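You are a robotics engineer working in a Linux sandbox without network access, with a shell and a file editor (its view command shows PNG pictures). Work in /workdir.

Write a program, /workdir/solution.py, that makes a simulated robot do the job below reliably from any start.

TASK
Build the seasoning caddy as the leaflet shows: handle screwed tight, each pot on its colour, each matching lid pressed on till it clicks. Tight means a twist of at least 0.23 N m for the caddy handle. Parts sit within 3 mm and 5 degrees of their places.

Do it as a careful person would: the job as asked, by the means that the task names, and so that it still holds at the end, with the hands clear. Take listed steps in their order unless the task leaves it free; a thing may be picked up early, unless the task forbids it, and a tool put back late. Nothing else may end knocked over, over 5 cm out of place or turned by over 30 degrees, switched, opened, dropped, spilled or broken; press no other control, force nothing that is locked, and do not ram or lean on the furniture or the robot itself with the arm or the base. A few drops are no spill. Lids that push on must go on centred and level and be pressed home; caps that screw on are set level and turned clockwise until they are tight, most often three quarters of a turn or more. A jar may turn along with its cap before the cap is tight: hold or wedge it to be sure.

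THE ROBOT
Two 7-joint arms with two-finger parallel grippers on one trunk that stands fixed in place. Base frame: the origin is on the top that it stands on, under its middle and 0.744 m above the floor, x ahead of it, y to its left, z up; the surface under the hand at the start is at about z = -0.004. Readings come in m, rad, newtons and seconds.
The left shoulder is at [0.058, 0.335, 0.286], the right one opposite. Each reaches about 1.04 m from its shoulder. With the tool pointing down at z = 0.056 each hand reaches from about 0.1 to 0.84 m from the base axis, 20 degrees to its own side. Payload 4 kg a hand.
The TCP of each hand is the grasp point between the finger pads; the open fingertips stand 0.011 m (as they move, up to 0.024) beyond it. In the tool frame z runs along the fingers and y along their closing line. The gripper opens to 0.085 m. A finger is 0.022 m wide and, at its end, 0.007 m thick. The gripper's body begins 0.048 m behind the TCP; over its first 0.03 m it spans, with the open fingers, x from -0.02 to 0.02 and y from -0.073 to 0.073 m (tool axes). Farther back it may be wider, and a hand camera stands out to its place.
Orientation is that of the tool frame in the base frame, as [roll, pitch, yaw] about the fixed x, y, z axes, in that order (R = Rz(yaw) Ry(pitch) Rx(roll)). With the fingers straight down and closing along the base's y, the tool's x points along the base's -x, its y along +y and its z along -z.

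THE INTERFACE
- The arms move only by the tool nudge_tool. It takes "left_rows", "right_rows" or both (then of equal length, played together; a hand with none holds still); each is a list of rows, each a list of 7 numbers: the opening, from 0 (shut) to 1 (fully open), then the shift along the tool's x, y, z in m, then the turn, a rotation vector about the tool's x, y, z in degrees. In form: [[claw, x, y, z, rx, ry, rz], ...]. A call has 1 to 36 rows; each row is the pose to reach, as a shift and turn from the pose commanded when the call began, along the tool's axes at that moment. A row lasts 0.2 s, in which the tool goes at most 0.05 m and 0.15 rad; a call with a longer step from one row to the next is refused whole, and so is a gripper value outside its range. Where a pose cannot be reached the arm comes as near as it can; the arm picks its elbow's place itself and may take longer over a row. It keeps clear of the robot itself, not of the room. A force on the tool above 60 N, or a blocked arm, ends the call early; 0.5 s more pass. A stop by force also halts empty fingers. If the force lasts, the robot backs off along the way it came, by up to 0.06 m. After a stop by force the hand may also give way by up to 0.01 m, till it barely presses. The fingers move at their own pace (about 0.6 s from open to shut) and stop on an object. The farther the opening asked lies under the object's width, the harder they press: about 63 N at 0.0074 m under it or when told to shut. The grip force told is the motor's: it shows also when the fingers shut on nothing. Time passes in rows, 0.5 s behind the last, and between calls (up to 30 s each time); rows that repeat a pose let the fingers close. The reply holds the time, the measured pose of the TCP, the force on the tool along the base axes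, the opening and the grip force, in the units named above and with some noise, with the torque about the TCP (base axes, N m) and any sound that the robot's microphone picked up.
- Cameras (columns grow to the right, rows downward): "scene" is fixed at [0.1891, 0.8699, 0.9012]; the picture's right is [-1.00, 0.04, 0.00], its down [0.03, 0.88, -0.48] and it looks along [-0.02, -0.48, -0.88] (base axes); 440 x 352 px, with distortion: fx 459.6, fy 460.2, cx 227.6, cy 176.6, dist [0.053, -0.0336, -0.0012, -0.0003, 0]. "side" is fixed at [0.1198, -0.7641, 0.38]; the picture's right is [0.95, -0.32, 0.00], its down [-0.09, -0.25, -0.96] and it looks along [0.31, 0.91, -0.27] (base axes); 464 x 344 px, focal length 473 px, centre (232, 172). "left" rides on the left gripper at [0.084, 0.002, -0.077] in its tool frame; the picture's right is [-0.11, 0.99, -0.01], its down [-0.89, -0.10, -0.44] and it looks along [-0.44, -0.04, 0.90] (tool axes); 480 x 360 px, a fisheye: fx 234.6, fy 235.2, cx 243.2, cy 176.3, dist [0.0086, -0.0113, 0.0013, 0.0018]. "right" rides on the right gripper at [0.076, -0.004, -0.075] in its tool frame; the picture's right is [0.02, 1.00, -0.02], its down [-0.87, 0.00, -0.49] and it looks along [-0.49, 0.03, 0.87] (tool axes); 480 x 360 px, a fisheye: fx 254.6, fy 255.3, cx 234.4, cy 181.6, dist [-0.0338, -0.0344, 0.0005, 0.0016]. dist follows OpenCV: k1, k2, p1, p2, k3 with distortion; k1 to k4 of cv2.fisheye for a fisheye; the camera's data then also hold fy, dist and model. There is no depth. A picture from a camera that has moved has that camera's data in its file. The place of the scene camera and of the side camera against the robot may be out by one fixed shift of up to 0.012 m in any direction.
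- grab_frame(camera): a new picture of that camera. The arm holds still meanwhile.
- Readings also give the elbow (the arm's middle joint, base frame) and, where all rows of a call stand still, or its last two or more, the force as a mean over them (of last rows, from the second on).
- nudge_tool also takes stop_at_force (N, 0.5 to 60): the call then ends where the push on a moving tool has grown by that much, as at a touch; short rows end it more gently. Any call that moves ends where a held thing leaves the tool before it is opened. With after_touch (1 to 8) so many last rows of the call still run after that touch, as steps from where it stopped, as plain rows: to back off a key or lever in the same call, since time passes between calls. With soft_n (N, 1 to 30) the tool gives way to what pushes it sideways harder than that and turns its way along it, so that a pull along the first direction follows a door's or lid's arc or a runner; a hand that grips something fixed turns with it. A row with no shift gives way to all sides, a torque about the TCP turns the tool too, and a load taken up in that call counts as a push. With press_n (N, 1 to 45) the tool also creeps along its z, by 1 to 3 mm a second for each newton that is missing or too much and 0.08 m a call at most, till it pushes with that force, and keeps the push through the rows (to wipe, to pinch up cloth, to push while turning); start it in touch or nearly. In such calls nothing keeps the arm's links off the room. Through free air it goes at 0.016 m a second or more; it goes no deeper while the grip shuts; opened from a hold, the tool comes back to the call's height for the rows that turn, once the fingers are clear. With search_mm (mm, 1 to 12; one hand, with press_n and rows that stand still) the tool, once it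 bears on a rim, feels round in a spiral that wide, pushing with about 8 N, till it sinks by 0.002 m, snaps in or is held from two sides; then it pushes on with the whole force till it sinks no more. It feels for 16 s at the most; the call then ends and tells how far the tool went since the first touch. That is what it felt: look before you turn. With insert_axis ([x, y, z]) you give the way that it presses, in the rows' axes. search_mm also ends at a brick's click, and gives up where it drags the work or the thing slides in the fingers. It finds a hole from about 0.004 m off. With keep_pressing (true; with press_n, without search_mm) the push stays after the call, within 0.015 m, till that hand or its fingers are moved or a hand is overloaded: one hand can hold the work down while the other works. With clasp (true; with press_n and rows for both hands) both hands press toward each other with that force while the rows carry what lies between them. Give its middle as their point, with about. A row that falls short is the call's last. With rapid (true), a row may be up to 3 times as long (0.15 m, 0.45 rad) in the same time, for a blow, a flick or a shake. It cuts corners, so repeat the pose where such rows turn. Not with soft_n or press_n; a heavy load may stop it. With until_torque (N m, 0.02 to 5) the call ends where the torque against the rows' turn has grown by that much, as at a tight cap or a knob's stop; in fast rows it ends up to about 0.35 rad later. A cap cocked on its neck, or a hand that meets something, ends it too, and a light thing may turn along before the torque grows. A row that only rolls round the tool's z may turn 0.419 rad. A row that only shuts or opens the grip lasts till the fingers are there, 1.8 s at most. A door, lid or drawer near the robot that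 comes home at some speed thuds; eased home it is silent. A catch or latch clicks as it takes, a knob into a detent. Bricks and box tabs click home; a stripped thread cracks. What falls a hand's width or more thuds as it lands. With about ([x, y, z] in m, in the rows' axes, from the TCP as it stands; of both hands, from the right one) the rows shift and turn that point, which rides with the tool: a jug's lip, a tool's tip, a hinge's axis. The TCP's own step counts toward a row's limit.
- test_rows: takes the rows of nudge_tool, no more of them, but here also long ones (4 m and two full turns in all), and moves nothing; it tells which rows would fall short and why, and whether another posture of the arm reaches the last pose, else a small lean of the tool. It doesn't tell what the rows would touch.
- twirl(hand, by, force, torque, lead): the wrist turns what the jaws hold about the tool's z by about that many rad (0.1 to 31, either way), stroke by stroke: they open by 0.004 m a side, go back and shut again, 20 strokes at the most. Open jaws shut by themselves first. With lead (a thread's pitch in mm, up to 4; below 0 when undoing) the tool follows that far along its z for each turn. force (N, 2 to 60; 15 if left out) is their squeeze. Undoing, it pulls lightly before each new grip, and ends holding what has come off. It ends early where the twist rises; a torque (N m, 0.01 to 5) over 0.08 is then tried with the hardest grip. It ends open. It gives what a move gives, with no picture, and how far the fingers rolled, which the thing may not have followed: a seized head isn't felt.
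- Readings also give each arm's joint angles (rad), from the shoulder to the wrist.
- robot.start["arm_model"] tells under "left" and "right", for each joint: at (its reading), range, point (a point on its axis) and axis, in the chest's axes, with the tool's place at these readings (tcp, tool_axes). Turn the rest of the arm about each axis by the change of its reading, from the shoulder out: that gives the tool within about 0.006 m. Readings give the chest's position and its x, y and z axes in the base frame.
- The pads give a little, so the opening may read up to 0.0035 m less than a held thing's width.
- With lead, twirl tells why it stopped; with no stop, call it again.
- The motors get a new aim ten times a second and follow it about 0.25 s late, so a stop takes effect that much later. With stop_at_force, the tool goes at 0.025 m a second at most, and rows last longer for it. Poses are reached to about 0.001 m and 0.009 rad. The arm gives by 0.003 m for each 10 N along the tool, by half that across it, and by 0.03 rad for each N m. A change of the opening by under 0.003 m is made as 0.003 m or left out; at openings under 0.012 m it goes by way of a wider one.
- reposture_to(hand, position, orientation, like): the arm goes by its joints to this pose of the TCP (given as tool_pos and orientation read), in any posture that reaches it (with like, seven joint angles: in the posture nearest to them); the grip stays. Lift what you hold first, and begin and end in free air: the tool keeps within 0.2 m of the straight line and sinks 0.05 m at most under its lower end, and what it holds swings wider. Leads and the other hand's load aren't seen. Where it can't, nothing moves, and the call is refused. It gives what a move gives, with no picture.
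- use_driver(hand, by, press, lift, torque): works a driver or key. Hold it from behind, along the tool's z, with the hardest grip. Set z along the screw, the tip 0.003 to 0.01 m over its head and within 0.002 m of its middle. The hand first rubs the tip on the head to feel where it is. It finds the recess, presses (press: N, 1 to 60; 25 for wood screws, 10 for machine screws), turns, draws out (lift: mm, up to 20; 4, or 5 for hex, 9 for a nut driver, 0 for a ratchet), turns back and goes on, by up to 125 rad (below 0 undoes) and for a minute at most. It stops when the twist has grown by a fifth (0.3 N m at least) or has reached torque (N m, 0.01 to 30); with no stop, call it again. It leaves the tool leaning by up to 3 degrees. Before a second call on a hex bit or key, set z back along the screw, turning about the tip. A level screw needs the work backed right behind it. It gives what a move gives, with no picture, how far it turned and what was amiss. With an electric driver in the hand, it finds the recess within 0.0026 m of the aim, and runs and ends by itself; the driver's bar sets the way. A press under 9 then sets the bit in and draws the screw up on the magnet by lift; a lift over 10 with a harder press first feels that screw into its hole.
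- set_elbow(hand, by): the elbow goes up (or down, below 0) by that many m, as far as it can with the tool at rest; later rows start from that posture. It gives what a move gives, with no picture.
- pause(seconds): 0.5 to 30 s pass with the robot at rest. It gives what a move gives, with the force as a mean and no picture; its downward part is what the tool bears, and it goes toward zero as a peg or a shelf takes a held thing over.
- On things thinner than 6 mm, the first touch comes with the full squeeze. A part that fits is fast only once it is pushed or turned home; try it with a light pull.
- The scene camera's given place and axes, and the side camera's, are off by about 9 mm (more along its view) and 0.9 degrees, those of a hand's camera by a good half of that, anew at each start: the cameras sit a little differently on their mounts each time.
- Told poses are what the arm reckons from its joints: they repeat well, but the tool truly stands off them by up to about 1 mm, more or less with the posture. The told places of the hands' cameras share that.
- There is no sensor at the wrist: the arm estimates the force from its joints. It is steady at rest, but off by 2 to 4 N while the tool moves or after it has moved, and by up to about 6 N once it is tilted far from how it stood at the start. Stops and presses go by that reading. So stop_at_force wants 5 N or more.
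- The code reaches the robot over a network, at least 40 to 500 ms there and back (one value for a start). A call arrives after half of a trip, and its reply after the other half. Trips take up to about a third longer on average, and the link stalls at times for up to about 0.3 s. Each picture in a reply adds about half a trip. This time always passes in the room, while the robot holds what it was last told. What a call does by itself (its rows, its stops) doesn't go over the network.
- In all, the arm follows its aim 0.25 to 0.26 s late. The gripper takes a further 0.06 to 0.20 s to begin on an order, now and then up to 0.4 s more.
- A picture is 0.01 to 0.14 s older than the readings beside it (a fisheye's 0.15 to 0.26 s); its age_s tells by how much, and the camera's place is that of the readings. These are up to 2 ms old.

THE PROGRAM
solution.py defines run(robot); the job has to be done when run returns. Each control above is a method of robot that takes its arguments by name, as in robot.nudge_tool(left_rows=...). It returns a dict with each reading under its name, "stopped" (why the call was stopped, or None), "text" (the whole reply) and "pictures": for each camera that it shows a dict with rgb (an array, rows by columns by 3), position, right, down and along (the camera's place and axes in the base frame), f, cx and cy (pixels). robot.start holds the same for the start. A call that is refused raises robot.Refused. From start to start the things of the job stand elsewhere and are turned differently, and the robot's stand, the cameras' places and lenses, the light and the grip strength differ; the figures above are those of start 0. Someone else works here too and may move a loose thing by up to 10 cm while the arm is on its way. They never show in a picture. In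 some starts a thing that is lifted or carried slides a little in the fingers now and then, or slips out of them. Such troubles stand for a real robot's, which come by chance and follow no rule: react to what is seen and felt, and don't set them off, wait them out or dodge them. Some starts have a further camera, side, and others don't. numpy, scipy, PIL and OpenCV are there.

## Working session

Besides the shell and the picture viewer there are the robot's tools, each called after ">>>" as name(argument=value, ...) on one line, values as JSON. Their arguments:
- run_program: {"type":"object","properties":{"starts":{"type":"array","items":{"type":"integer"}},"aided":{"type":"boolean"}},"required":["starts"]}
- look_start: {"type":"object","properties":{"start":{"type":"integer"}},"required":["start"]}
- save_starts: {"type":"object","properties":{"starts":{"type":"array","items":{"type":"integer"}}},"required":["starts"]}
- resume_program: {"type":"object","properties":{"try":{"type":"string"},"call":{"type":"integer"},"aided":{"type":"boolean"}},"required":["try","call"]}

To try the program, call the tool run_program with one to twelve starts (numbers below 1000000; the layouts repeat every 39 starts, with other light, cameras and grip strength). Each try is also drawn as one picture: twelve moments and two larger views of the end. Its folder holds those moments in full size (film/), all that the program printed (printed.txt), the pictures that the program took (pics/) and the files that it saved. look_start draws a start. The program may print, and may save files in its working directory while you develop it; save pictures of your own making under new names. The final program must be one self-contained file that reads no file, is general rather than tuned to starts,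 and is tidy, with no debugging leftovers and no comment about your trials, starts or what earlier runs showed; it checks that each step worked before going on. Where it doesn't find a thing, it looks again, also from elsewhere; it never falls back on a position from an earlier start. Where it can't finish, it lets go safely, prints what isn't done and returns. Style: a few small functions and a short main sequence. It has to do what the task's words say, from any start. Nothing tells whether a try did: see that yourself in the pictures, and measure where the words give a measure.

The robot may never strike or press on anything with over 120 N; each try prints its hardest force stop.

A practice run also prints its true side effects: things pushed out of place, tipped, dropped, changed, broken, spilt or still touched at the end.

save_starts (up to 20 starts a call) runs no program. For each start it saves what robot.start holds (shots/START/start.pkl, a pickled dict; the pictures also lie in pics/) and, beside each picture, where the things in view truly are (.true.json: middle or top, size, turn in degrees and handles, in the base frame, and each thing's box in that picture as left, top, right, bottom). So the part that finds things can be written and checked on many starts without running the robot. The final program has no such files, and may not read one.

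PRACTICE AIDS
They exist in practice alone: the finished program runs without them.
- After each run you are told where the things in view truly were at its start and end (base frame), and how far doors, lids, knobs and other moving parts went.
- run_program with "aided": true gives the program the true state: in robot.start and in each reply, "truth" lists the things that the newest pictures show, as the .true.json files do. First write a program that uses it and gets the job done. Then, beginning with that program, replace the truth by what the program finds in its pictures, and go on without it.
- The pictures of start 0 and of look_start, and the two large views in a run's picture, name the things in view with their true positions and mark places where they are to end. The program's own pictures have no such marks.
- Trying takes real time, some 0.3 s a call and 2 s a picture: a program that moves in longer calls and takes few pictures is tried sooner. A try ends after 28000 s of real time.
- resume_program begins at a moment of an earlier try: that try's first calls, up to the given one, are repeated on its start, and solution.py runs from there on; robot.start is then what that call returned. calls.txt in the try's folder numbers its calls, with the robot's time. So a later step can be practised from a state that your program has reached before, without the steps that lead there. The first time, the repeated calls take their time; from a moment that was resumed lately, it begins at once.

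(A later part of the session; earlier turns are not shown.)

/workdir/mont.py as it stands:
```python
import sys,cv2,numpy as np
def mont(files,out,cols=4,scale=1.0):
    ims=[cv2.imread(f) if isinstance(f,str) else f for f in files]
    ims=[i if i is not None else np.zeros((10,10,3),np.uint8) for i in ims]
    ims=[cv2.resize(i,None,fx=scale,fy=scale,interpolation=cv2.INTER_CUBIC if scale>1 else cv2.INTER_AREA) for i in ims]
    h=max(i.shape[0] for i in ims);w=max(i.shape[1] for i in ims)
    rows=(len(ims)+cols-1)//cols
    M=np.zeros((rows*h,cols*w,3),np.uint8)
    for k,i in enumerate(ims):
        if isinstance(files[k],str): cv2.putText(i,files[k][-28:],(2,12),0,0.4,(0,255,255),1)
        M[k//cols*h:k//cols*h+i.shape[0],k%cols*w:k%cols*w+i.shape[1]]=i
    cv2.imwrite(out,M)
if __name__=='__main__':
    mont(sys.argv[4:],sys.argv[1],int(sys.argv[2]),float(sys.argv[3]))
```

```bash
cd /workdir; python3 -c "
import pickle
for s in range(0,39):
    d=pickle.load(open(f'shots/{s}/start.pkl','rb'))
    print(s,d['left_tool_pos'],d['left_orientation'][2],d['right_tool_pos'],d['right_orientation'][2],[ (k[:2],p['rgb'].shape[:2],p['f'],p.get('model','')[:3]) for k,p in d['pictures'].items() if k in('left','right')], d['pictures']['scene']['position'].round(2))
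"; pip list 2>/dev/null | head -40; free -g; which gcc g++ cc
```

```text
0 [0.4367, 0.5909, 0.2674] -3.136 [0.3733, 0.0493, 0.2554] 3.14 [('ri', (360, 480), 254.6, 'fis'), ('le', (360, 480), 234.6, 'fis')] [0.19 0.87 0.9 ]
1 [0.4002, 0.4825, 0.3534] -3.14 [0.3684, 0.0732, 0.2678] -3.14 [('ri', (360, 480), 238.9, 'fis'), ('le', (360, 480), 253.9, 'fis')] [-0.46 -0.62  1.11]
2 [0.3739, -0.0396, 0.3568] 3.141 [0.4683, -0.5891, 0.259] 3.141 [('ri', (360, 480), 224.3, 'fis'), ('le', (360, 480), 225.4, 'fis')] [ 0.02 -1.11  0.87]
3 [0.4576, 0.4874, 0.2911] -3.14 [0.4511, 0.0875, 0.2505] 3.14 [('ri', (360, 480), 244.9, 'fis'), ('le', (360, 480), 248.1, 'fis')] [-0.07 -0.35  0.92]
4 [0.421, 0.4433, 0.284] 3.138 [0.3756, 0.0272, 0.3479] 3.141 [('ri', (360, 480), 245.7, 'fis'), ('le', (360, 480), 257.4, 'fis')] [-0.18  1.23  0.85]
5 [0.4267, 0.3366, 0.3236] -3.14 [0.3754, -0.0162, 0.3044] -3.141 [('ri', (360, 480), 219.0, 'fis'), ('le', (360, 480), 244.8, 'fis')] [ 0.36 -0.76  0.84]
6 [0.4434, 0.5053, 0.2699] -3.14 [0.3764, 0.0007, 0.2848] 3.141 [('ri', (360, 480), 239.0, 'fis'), ('le', (360, 480), 251.1, 'fis')] [-0.31  0.81  1.16]
7 [0.4589, 0.0352, 0.36] -3.14 [0.4506, -0.3043, 0.318] 3.142 [('ri', (360, 480), 241.8, 'fis'), ('le', (360, 480), 235.8, 'fis')] [ 0.07 -1.13  0.8 ]
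8 [0.4982, 0.5657, 0.2615] 3.142 [0.3731, 0.0421, 0.3259] 3.141 [('ri', (360, 480), 245.2, 'fis'), ('le', (360, 480), 239.9, 'fis')] [ 0.21 -0.83  0.7 ]
9 [0.4213, 0.5744, 0.271] 3.141 [0.451, 0.0912, 0.281] -3.142 [('ri', (360, 480), 253.7, 'fis'), ('le', (360, 480), 230.4, 'fis')] [-0.21 -0.47  0.79]
10 [0.4775, 0.5788, 0.2648] -3.14 [0.3735, 0.0446, 0.3402] -3.142 [('ri', (360, 480), 237.6, 'fis'), ('le', (360, 480), 239.6, 'fis')] [-0.53  0.91  1.11]
11 [0.5432, -0.0153, 0.3364] -3.141 [0.4213, -0.5681, 0.2953] 3.142 [('ri', (360, 480), 243.2, 'fis'), ('le', (360, 480), 243.1, 'fis')] [-0.29  0.22  0.84]
12 [0.437, 0.6065, 0.2714] 3.14 [0.376, 0.0042, 0.3281] -3.142 [('ri', (360, 480), 254.3, 'fis'), ('le', (360, 480), 229.5, 'fis')] [-0.2  -0.63  1.19]
13 [0.4719, 0.4876, 0.2933] 3.141 [0.3724, 0.0521, 0.2584] -3.14 [('ri', (360, 480), 244.7, 'fis'), ('le', (360, 480), 244.2, 'fis')] [-0.25 -0.44  0.93]
14 [0.2087, 0.7815, 0.2513] 3.14 [0.3752, 0.0244, 0.3331] -3.141 [('ri', (360, 480), 251.4, 'fis'), ('le', (360, 480), 238.2, 'fis')] [-0.74  1.22  1.36]
15 [0.5416, 0.0444, 0.3126] 3.141 [0.4963, -0.454, 0.2439] 3.142 [('ri', (360, 480), 225.0, 'fis'), ('le', (360, 480), 231.3, 'fis')] [-0.04  0.31  0.97]
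16 [0.4151, 0.4697, 0.3374] 3.14 [0.3727, 0.0493, 0.2279] 3.14 [('ri', (360, 480), 255.9, 'fis'), ('le', (360, 480), 242.6, 'fis')] [0.14 0.89 0.7 ]
17 [0.4354, 0.1476, 0.3504] 3.14 [0.4636, -0.283, 0.3068] -3.142 [('ri', (360, 480), 256.2, 'fis'), ('le', (360, 480), 235.7, 'fis')] [-0.2   0.38  0.82]
18 [0.4281, 0.4635, 0.3236] 3.14 [0.3752, 0.0291, 0.3026] 3.14 [('ri', (360, 480), 220.9, 'fis'), ('le', (360, 480), 231.1, 'fis')] [-0.04  0.94  0.84]
19 [0.4214, 0.6235, 0.2878] -3.14 [0.3742, 0.0389, 0.3394] -3.141 [('ri', (360, 480), 238.1, 'fis'), ('le', (360, 480), 246.9, 'fis')] [-0.1  -0.33  0.93]
20 [0.3515, 0.5193, 0.3522] -3.142 [0.3736, 0.041, 0.27] 3.141 [('ri', (360, 480), 249.4, 'fis'), ('le', (360, 480), 230.1, 'fis')] [-0.36 -0.48  0.97]
21 [0.4505, 0.0904, 0.2525] 3.14 [0.4605, -0.357, 0.3128] -3.138 [('ri', (360, 480), 241.2, 'fis'), ('le', (360, 480), 246.7, 'fis')] [ 0.14 -0.96  0.89]
22 [0.368, 0.5085, 0.3466] -3.14 [0.3757, 0.0165, 0.3541] -3.14 [('ri', (360, 480), 248.0, 'fis'), ('le', (360, 480), 248.5, 'fis')] [ 0.6  -0.62  0.74]
23 [0.5428, 0.0241, 0.298] 3.142 [0.4989, -0.3346, 0.2445] 3.141 [('ri', (360, 480), 253.4, 'fis'), ('le', (360, 480), 232.7, 'fis')] [ 0.23 -1.18  0.66]
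24 [0.5014, 0.5481, 0.2626] -3.14 [0.3762, 0.007, 0.2764] -3.141 [('ri', (360, 480), 246.8, 'fis'), ('le', (360, 480), 249.0, 'fis')] [-0.31 -0.72  1.24]
25 [0.375, -0.0292, 0.2642] 3.141 [0.4583, -0.6065, 0.2693] -3.142 [('ri', (360, 480), 229.8, 'fis'), ('le', (360, 480), 250.5, 'fis')] [-0.02 -1.19  0.78]
26 [0.4629, 0.5917, 0.2927] 3.14 [0.3758, 0.0095, 0.3525] -3.141 [('ri', (360, 480), 243.0, 'fis'), ('le', (360, 480), 224.6, 'fis')] [-0.44  0.95  0.98]
27 [0.4199, 0.4845, 0.3016] 3.14 [0.3759, 0.0106, 0.346] 3.142 [('ri', (360, 480), 237.8, 'fis'), ('le', (360, 480), 238.9, 'fis')] [-0.02  0.87  0.65]
28 [0.4556, 0.0621, 0.2563] -3.141 [0.4579, -0.2941, 0.2873] 3.137 [('ri', (360, 480), 238.6, 'fis'), ('le', (360, 480), 250.2, 'fis')] [ 0.22 -1.2   0.68]
29 [0.3567, 0.5406, 0.3615] 3.142 [0.3753, 0.0276, 0.3515] 3.142 [('ri', (360, 480), 236.4, 'fis'), ('le', (360, 480), 227.6, 'fis')] [ 0.5  -0.59  0.94]
30 [0.4512, -0.0882, 0.2722] 3.142 [0.4109, -0.4738, 0.3198] -3.141 [('ri', (360, 480), 264.5, 'fis'), ('le', (360, 480), 240.3, 'fis')] [-0.24  0.28  0.84]
31 [0.4309, 0.4663, 0.3003] 3.141 [0.3737, 0.0448, 0.3514] 3.14 [('ri', (360, 480), 239.2, 'fis'), ('le', (360, 480), 234.7, 'fis')] [ 0.17 -0.71  0.9 ]
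32 [0.5432, -0.0099, 0.3262] 3.141 [0.4209, -0.4645, 0.2709] -3.142 [('ri', (360, 480), 248.8, 'fis'), ('le', (360, 480), 237.1, 'fis')] [ 0.01 -1.2   0.72]
33 [0.4386, 0.1381, 0.3347] 3.142 [0.4563, -0.2959, 0.3202] 3.142 [('ri', (360, 480), 245.5, 'fis'), ('le', (360, 480), 258.8, 'fis')] [-0.34 -1.25  1.06]
34 [0.487, 0.5225, 0.3096] 3.142 [0.3768, 0.0142, 0.2497] 3.14 [('ri', (360, 480), 236.0, 'fis'), ('le', (360, 480), 258.6, 'fis')] [-0.34 -0.42  1.01]
35 [0.4588, -0.0269, 0.3607] 3.14 [0.4268, -0.62, 0.2813] 3.142 [('ri', (360, 480), 239.7, 'fis'), ('le', (360, 480), 250.6, 'fis')] [ 0.15 -1.21  0.72]
36 [0.1679, 0.6625, 0.3227] -3.141 [0.3708, 0.0661, 0.2603] 3.141 [('ri', (360, 480), 253.5, 'fis'), ('le', (360, 480), 244.1, 'fis')] [-0.77  1.25  1.19]
37 [0.3758, -0.0051, 0.2458] -3.142 [0.4405, -0.46, 0.298] -3.14 [('ri', (360, 480), 246.6, 'fis'), ('le', (360, 480), 249.5, 'fis')] [-0.03 -1.18  0.8 ]
38 [0.5433, -0.012, 0.2916] -3.14 [0.4558, -0.4948, 0.3499] -3.141 [('ri', (360, 480), 247.0, 'fis'), ('le', (360, 480), 228.3, 'fis')] [-0.11 -1.34  1.06]
               total        used        free      shared  buff/cache   available
Mem:               3           0           3           0           0           3
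Swap:              0           0           0which: no gcc in (/usr/local/sbin:/usr/local/bin:/usr/sbin:/usr/bin:/sbin:/bin)
which: no g++ in (/usr/local/sbin:/usr/local/bin:/usr/sbin:/usr/bin:/sbin:/bin)
which: no cc in (/usr/local/sbin:/usr/local/bin:/usr/sbin:/usr/bin:/sbin:/bin)
```

```bash
cd /workdir; python3 mont.py v/a.png 4 1 shots/{8,21,23,26,34,13}/pics/000_{left,right}.png
```

```text
(no output)
```

View /workdir/v/a.png

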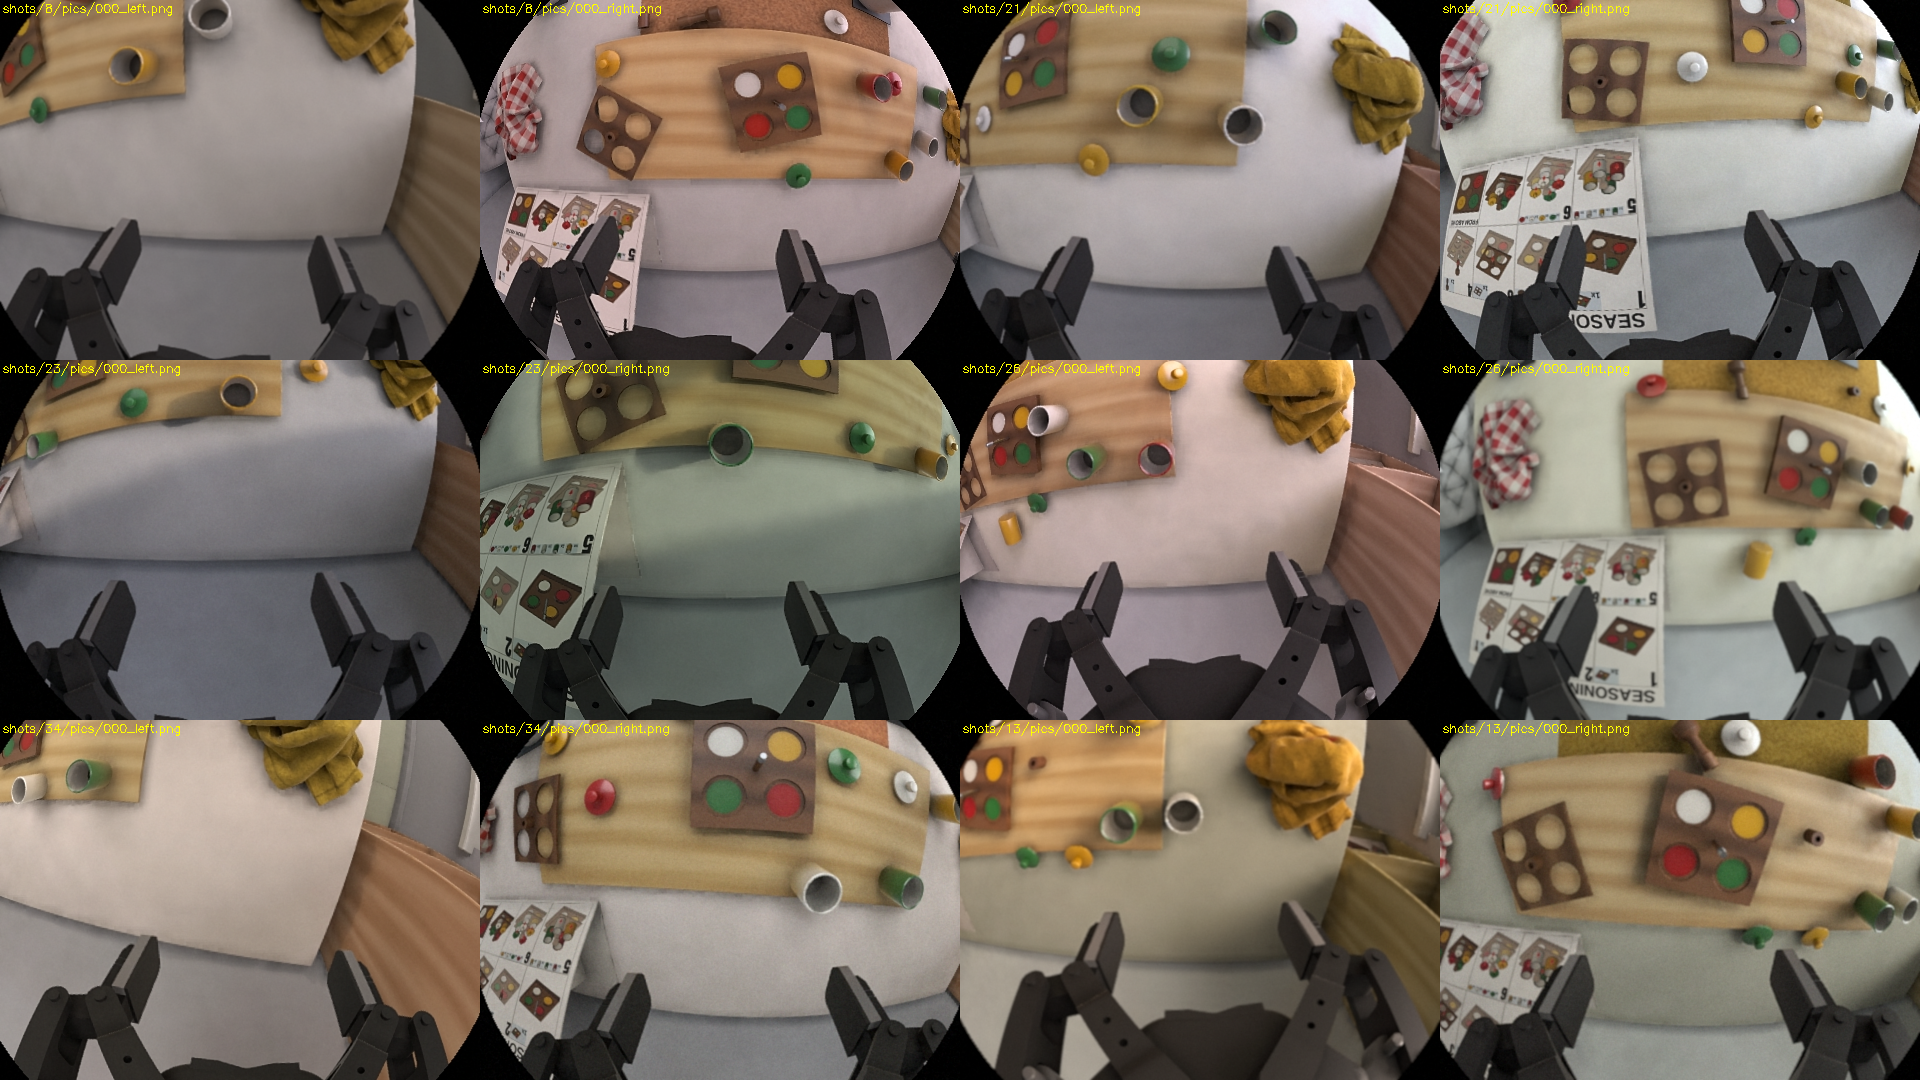

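```bash
cd /workdir; cat > lib0.py <<'E'
import numpy as np, cv2, pickle, time
from scipy.spatial.transform import Rotation as Rot
DOWN=np.diag([-1.,1,-1])
def rz(a): return Rot.from_euler('z',a,degrees=True).as_matrix()
def ry(a): return Rot.from_euler('y',a,degrees=True).as_matrix()
def rx(a): return Rot.from_euler('x',a,degrees=True).as_matrix()
def unit(v): v=np.asarray(v,float); return v/np.linalg.norm(v)
LOG=[]
TRUTH={}
def note(r):
    for t in r.get('truth') or []:
        TRUTH[t['name']]=t
class Hand:
    def __init__(s,robot,name):
        s.robot,s.name=robot,name
        s.read(robot.start); s.claw=min(1,s.width/0.085)
        s.cp,s.cR=s.p.copy(),s.R.copy()
        c=robot.start['pictures'].get(name) or robot.grab_frame(camera=name)['pictures'][name]
        s.camp=s.R.T@(c['position']-s.p); s.camR=s.R.T@np.array([c['right'],c['down'],c['along']]).T
    def read(s,r):
        n=s.name; s.r=r; note(r)
        s.p=np.array(r[n+'_tool_pos']); s.R=Rot.from_euler('xyz',r[n+'_orientation']).as_matrix()
        s.width=r[n+'_gripper_width']; s.f=np.array(r[n+'_contact_force']); s.q=np.array(r[n+'_joint angles']); s.t=np.array(r[n+'_ft_torque'])
        return r
    def extra(s,r):
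        return [l for l in r['text'].split('\n') if not l.startswith(('left_','right_','chest','time_s'))]
    def show(s,tag=''):
        print(tag,s.name,'t',s.r['time_s'],'p',s.p.round(4),'err',((s.p-s.cp)*1e3).round(1),np.degrees(Rot.from_matrix(s.R@s.cR.T).as_rotvec()).round(2),'F',s.f,'T',s.t,'w',s.width,s.r[s.name+'_grasp_force'],s.r['stopped'],s.extra(s.r),list(s.r.get('pictures',{})))
    def rows(s,rows,**k):
        return s.read(s.robot.nudge_tool(**{s.name+'_rows':[[float(x) for x in r] for r in rows]},**k))
    def go(s,p=None,R=None,claw=None,step=0.04,hold=0,tag='go',**k):
        p=s.cp if p is None else np.array(p,float); R=s.cR if R is None else R
        if claw is not None: s.claw=claw
        d=s.R.T@(p-s.p); w=Rot.from_matrix(s.R.T@R).as_rotvec()
        n=max(1,int(np.ceil(max(np.linalg.norm(d)/step,np.linalg.norm(w)/0.14))))
        rows=[[s.claw,*(d*i/n),*np.degrees(w*i/n)] for i in range(1,n+1)]
        s.cp,s.cR=p,R
        r=s.rows(rows+[rows[-1]]*hold,**k); s.show(tag); return r
    def snap(s,tag='',cam=None):
        r=s.robot.grab_frame(camera=cam or s.name); note(r)
        LOG.append(dict(tag=tag,hand=s.name,p=s.p,R=s.R,pic=r['pictures'][cam or s.name],truth=r.get('truth')))
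        return r['pictures'][cam or s.name]
    def view(s,target,R,dist,tag=''):
        d=R@s.camR@unit([0,-0.2,1])
        s.go(np.array(target)-d*dist-R@s.camp,R); return s.snap(tag)
def save(): pickle.dump(LOG,open('log.pkl','wb'))
E
cat lib0.py > solution.py; cat >> solution.py <<'E'
def run(robot):
    print(robot.start['truth'][0] if isinstance(robot.start['truth'],list) else robot.start['truth'])
    L,Rr=Hand(robot,'left'),Hand(robot,'right')
    C=lambda n: np.array(TRUTH[n]['centre'])
    try:
        Rr.go([0.40,-0.03,0.27],ry(-45)@DOWN); Rr.snap()
        Rr.go([0.40,-0.2,0.27],ry(-45)@DOWN); Rr.snap()
        Rr.go([0.5,-0.2,0.30],ry(-45)@DOWN); Rr.snap()
        Rr.go([0.5,-0.03,0.30],ry(-45)@DOWN); Rr.snap()
        Rr.go([0.4,0,0.2],DOWN)
        Rr.view(C('four hole plate'),DOWN,0.17)
        Rr.view(C('four hole plate'),rz(60)@ry(-35)@DOWN,0.16)
        Rr.view(C('green pot lid'),rz(60)@ry(-35)@DOWN,0.16)
        Rr.view(C('caddy handle'),rz(50)@DOWN,0.14)
        Rr.view(C('caddy handle'),rz(120)@ry(-20)@DOWN,0.14)
        Rr.go([0.3,-0.1,0.25],DOWN)
        L.view(C('caddy base'),DOWN,0.22)
        L.view(C('caddy base')+[0,0,0.04],DOWN,0.14)
        L.view(C('caddy base')+[0,0,0.04],rz(-90)@ry(-35)@DOWN,0.14)
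        L.view(C('white seasoning pot')+[0,0,0.03],rz(-90)@DOWN,0.15)
        L.view(C('wooden spacer')+[0,0,0.01],rz(-130)@DOWN,0.2)
        L.view(C('wooden spacer')+[0,0,0.01],rz(-130)@DOWN,0.13)
        L.go(L.p+[0,0,0.15])
        print(L.r['text'])
    finally: save()
E
```

```text
(no output)
```

>>> run_program(starts=[0], aided=true)

```text
start 0: the program ran to its end; ended at 44 s after 33 calls; force stops 0; side effects: none; picture: runs/003_start0/film.png
truly, at the start (base frame, m): caddy base middle [0.268, 0.321, 0.05], turned -86.0 degrees; wooden spacer middle [0.151, 0.253, 0.009], turned -83.0 degrees; four hole plate middle [0.339, 0.066, 0.019], turned 99.0 degrees; red seasoning pot middle [0.144, 0.549, 0.035], turned 65.0 degrees; white seasoning pot middle [0.311, 0.448, 0.039], turned -71.0 degrees; green seasoning pot middle [0.383, 0.374, 0.039], turned 28.0 degrees; yellow seasoning pot middle [0.454, 0.288, 0.033], turned 167.0 degrees; caddy handle middle [0.19, 0.142, 0.015], turned 138.0 degrees; red pot lid middle [0.138, 0.062, 0.011], turned -79.0 degrees; white pot lid middle [0.251, 0.506, 0.022], turned -113.0 degrees; green pot lid middle [0.311, 0.185, 0.022], turned 15.0 degrees; yellow pot lid middle [0.384, 0.655, 0.022], turned -168.0 degrees; caddy leaflet middle [0.583, -0.125, 0.125], turned -90.0 degrees; bamboo board middle [0.3, 0.323, 0.001], turned -86.0 degrees; tea towel middle [0.302, -0.26, 0.016], its own corners [[0.331, -0.175, 0.006], [0.414, -0.298, 0.003], [0.282, -0.289, 0.044], [0.235, -0.159, -0.004]], 27% lying open; yellow t-shirt middle [0.234, 0.888, 0.027], its own corners (two of the hem, then the upper outer ends) [[0.244, 0.809, -0.003], [0.23, 0.881, -0.003], [0.329, 0.944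, -0.003], [0.161, 0.828, -0.003]], the middle of its top edge [0.251, 0.973, 0.001], 21% lying open
truly, at the end (base frame, m): caddy base middle [0.268, 0.321, 0.05], turned -86.0 degrees; wooden spacer middle [0.151, 0.253, 0.009], turned -83.0 degrees; four hole plate middle [0.339, 0.066, 0.019], turned 99.0 degrees; red seasoning pot middle [0.144, 0.549, 0.035], turned 65.0 degrees; white seasoning pot middle [0.311, 0.448, 0.039], turned -71.0 degrees; green seasoning pot middle [0.383, 0.374, 0.039], turned 28.0 degrees; yellow seasoning pot middle [0.454, 0.288, 0.033], turned 167.0 degrees; caddy handle middle [0.19, 0.142, 0.015], turned 138.0 degrees; red pot lid middle [0.138, 0.062, 0.011], turned -79.0 degrees; white pot lid middle [0.251, 0.506, 0.022], turned -113.0 degrees; green pot lid middle [0.311, 0.185, 0.022], turned 15.0 degrees; yellow pot lid middle [0.384, 0.655, 0.022], turned -168.0 degrees; tea towel middle [0.302, -0.26, 0.016], its own corners [[0.331, -0.175, 0.006], [0.414, -0.298, 0.003], [0.282, -0.289, 0.044], [0.235, -0.159, -0.004]], 27% lying open; bamboo board middle [0.3, 0.323, 0.001], turned -86.0 degrees; caddy leaflet middle [0.583, -0.125, 0.125], turned -90.0 degrees
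1 0.03] F [ 0.9 -0.1 -0.4] T [0.09 0.38 0.07] w 0.0853 0.1 None ["left joints allow a turn about the tool's z of: [6.109, -1.745]"] []
go left t 30.1 p [0.3145 0.323  0.1487] err [0.2 1.1 0.6] [-0.49  0.11 -0.09] F [0.1 0.2 0. ] T [0.08 0.31 0.09] w 0.0853 0.1 None ["left joints allow a turn about the tool's z of: [6.109, -1.571]"] []
go left t 33.5 p [0.2689 0.3157 0.1637] err [-0.  -0.7 -0.5] [ 0.11 -0.36  0.15] F [0.7 0.  1.4] T [ 0.09  0.22 -0.01] w 0.0853 0.1 None ["left joints allow a turn about the tool's z of: [3.491, -3.665]"] []
go left t 35.1 p [0.3128 0.4044 0.1375] err [0.6 0.1 0.7] [-0.23  0.21 -0.1 ] F [ 0.8 -0.2  1.9] T [-0.03  0.09  0.1 ] w 0.0853 0.1 None ["left joints allow a turn about the tool's z of: [4.363, -3.491]"] []
go left t 40.1 p [0.2336 0.3266 0.1356] err [100.6  98.7   0.5] [ 0.09  0.05 22.31] F [-0.1  1.   1.5] T [-0.04  0.22 -0.03] w 0.0853 0.0 None ['left hand out of reach, approached as far as the arm can: row 4 (row 4: joint 4 at its end (1 is at the shoulder); short by 0.033 m and 0.087 rad)', "left joints allow a turn about the tool's z of: [6.109, -1.745]"] []
go left t 41.2 p [0.2325 0.3255 0.1353] err [112.4 110.4  67.8] [ 0.15  0.15 22.31] F [-0.6  0.4  1.2] T [ 0.   -0.01 -0.02] w 0.0853 0.0 None ['left hand out of reach, approached as far as the arm can: row 1 (row 1: joint 4 at its end (1 is at the shoulder); short by 0.033 m and 0.07 rad)', "left joints allow a turn about the tool's z of: [5.934, -1.745]"] []
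go left t 43.7 p [0.2322 0.3248 0.2855] err [-0.3 -0.7  0.2] [ 0.09 -0.34 -0.15] F [0.4 0.3 0.3] T [-0.23  0.25 -0.02] w 0.0853 0.1 None ["left joints allow a turn about the tool's z of: [5.411, -4.189]"] []
time_s: 43.7
left_tool_pos: [0.2322, 0.3248, 0.2855]
left_orientation: [3.138, -0.005, 0.87]
left_contact_force: [0.4, 0.3, 0.3]
left_ft_torque: [-0.23, 0.25, -0.02]
left_gripper_width: 0.0853
left_grasp_force: 0.1
left_joint angles: [-0.941, -0.412, -0.576, 2.164, -0.227, 1.328, -0.41]
left_elbow: [-0.046, 0.1949, 0.6702]
right_tool_pos: [0.3007, -0.0995, 0.2513]
right_orientation: [-3.141, 0.0, -3.14]
right_contact_force: [-0.6, -0.5, 0.9]
right_ft_torque: [0.07, -0.04, -0.1]
right_gripper_width: 0.0853
right_grasp_force: 0.1
right_joint angles: [-0.232, 0.384, -1.307, 1.888, 0.401, 1.18, 1.927]
right_elbow: [0.2048, -0.3748, 0.6778]
left joints allow a turn about the tool's z of: [5.411, -4.189]
chest position: [-0.0002, -0.0, 0.2858]
chest axes: [[1.0, 0.0, 0.0], [0.0, 1.0, 0.0], [0.0, 0.0, 1.0]]
```

```bash
cd /workdir; ls runs/003_start0 runs/003_start0/*/; cat runs/003_start0/printed.txt | cut -c1-330 | head -16; head -5 runs/003_start0/calls.txt | cut -c1-300;  python3 - <<'E'
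import pickle,cv2
from mont import mont
L=pickle.load(open('runs/003_start0/log.pkl','rb'))
mont([cv2.rotate(l['pic']['rgb'][...,::-1],cv2.ROTATE_180) for l in L[:4]],'v/a.png',2,2)
mont([cv2.rotate(l['pic']['rgb'][...,::-1],cv2.ROTATE_180) for l in L[4:8]],'v/b.png',2,2)
mont([cv2.rotate(l['pic']['rgb'][...,::-1],cv2.ROTATE_180) for l in L[8:9]+L[10:13]],'v/c.png',2,2)
E
```

```text
runs/003_start0:
calls.txt
film
film.png
log.pkl
pics
printed.txt
solution.py

runs/003_start0/film/:
00_0s.png
01_7s.png
02_7s.png
03_14s.png
04_21s.png
05_21s.png
06_29s.png
07_29s.png
08_35s.png
09_40s.png
10_40s.png
11_44s.png

runs/003_start0/pics/:
000_left.json
000_left.png
000_right.json
000_right.png
000_scene.json
000_scene.png
000_side.json
000_side.png
002_right.json
002_right.png
004_right.json
004_right.png
006_right.json
006_right.png
009_right.json
009_right.png
012_right.json
012_right.png
015_right.json
015_right.png
017_right.json
017_right.png
019_right.json
019_right.png
022_right.json
022_right.png
026_left.json
026_left.png
028_left.json
028_left.png
030_left.json
030_left.png
033_left.json
033_left.png
035_left.json
035_left.png
038_left.json
038_left.png
{'name': 'caddy base', 'centre': [0.268, 0.321, 0.05], 'size': [0.157, 0.157, 0.088], 'yaw': -86.0, 'tilt': 0, 'foot_top_z': [0.007, 0.094]}
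go right t 1.9 p [ 0.3999 -0.0307  0.2706] err [-0.1 -0.7  0.6] [ 0.06  0.14 -0.26] F [-3.3  0.4  0.3] T [ 0.   -0.18 -0.26] w 0.0853 0.0 None ["right joints allow a turn about the tool's z of: [5.76, -1.745]"] []
go right t 3.5 p [ 0.4003 -0.1999  0.2699] err [ 0.3  0.1 -0.1] [-0.02  0.08  0.35] F [-2.6 -1.3 -1.8] T [ 0.25 -0.35 -0.07] w 0.0853 0.0 None ["right joints allow a turn about the tool's z of: [4.363, -1.745]"] []
go right t 4.9 p [ 0.5009 -0.2006  0.3005] err [ 0.9 -0.6  0.5] [-0.27 -0.09  0.05] F [-2.6 -1.4  0.2] T [ 0.12 -0.17 -0.06] w 0.0853 0.0 None ["right joints allow a turn about the tool's z of: [4.712, -1.222]"] []
go right t 7.3 p [ 0.5004 -0.0297  0.3006] err [0.4 0.3 0.6] [ 0.35 -0.21 -0.26] F [-1.1 -1.6 -1.4] T [ 0.15 -0.35 -0.11] w 0.0853 0.0 None ["right joints allow a turn about the tool's z of: [6.283, -1.396]"] []
go right t 9.9 p [ 0.4    -0.0006  0.1999] err [ 0.  -0.6 -0.1] [-0.32 -0.11 -0.02] F [-0.3 -1.1  1.2] T [ 0.22 -0.14 -0.03] w 0.0853 0.1 None ["right joints allow a turn about the tool's z of: [6.283, -1.571]"] []
go right t 12.1 p [0.3605 0.065  0.1064] err [-0.3  0.6  0.5] [0.09 0.   0.09] F [ 0.4 -2.   1.4] T [ 0.23 -0.11 -0.03] w 0.0853 0.1 None ["right joints allow a turn about the tool's z of: [6.283, -1.745]"] []
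go right t 14.5 p [0.3276 0.0443 0.097 ] err [-0.6 -0.3  0.3] [0.04 0.28 0.21] F [-0.9 -1.8 -0.6] T [ 0.36 -0.2  -0.02] w 0.0853 0.0 None ["right joints allow a turn about the tool's z of: [6.283, -1.222]"] []
go right t 15.9 p [0.3003 0.1644 0.0997] err [0.1 0.8 0. ] [-0.08 -0.15 -0.04] F [-1.2 -2.7 -0.2] T [ 0.39 -0.18 -0.08] w 0.0853 0.1 None ["right joints allow a turn about the tool's z of: [6.283, -1.396]"] []
go right t 17.8 p [0.2112 0.1649 0.0734] err [ 0.6 -0.4  0. ] [ 0.13  0.16 -0.  ] F [-1.4  0.8  1.5] T [-0.13 -0.32 -0.06] w 0.0853 0.1 None ["right joints allow a turn about the tool's z of: [4.712, -1.047]"] []
go right t 21.2 p [0.1851 0.1508 0.0799] err [-0.9  0.3 -0.6] [ 0.14 -0.02 -0.31] F [0.5 0.2 2.9] T [-0.08 -0.08 -0.01] w 0.0853 0.0 None ["right joints allow a turn about the tool's z of: [6.283, 0.0]"] []
go right t 25.2 p [ 0.3007 -0.0994  0.2511] err [0.7 0.6 1.1] [-0.03  0.11  0.09] F [0.1 1.2 1.7] T [-0.19  0.04 -0.11] w 0.0853 0.1 None ["right joints allow a turn about the tool's z of: [5.411, -2.094]"] []
go left t 29.0 p [0.2929 0.3233 0.1848] err [-0.7 -0.5 -0.6] [0.32 0.11 0.03] F [ 0.9 -0.1 -0.4] T [0.09 0.38 0.07] w 0.0853 0.1 None ["left joints allow a turn about the tool's z of: [6.109, -1.745]"] []
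go left t 30.1 p [0.3145 0.323  0.1487] err [0.2 1.1 0.6] [-0.49  0.11 -0.09] F [0.1 0.2 0. ] T [0.08 0.31 0.09] w 0.0853 0.1 None ["left joints allow a turn about the tool's z of: [6.109, -1.571]"] []
go left t 33.5 p [0.2689 0.3157 0.1637] err [-0.  -0.7 -0.5] [ 0.11 -0.36  0.15] F [0.7 0.  1.4] T [ 0.09  0.22 -0.01] w 0.0853 0.1 None ["left joints allow a turn about the tool's z of: [3.491, -3.665]"] []
go left t 35.1 p [0.3128 0.4044 0.1375] err [0.6 0.1 0.7] [-0.23  0.21 -0.1 ] F [ 0.8 -0.2  1.9] T [-0.03  0.09  0.1 ] w 0.0853 0.1 None ["left joints allow a turn about the tool's z of: [4.363, -3.491]"] []
1 1.9 s nudge_tool
2 1.9 s grab_frame
3 3.5 s nudge_tool
4 3.5 s grab_frame
5 4.9 s nudge_tool
```

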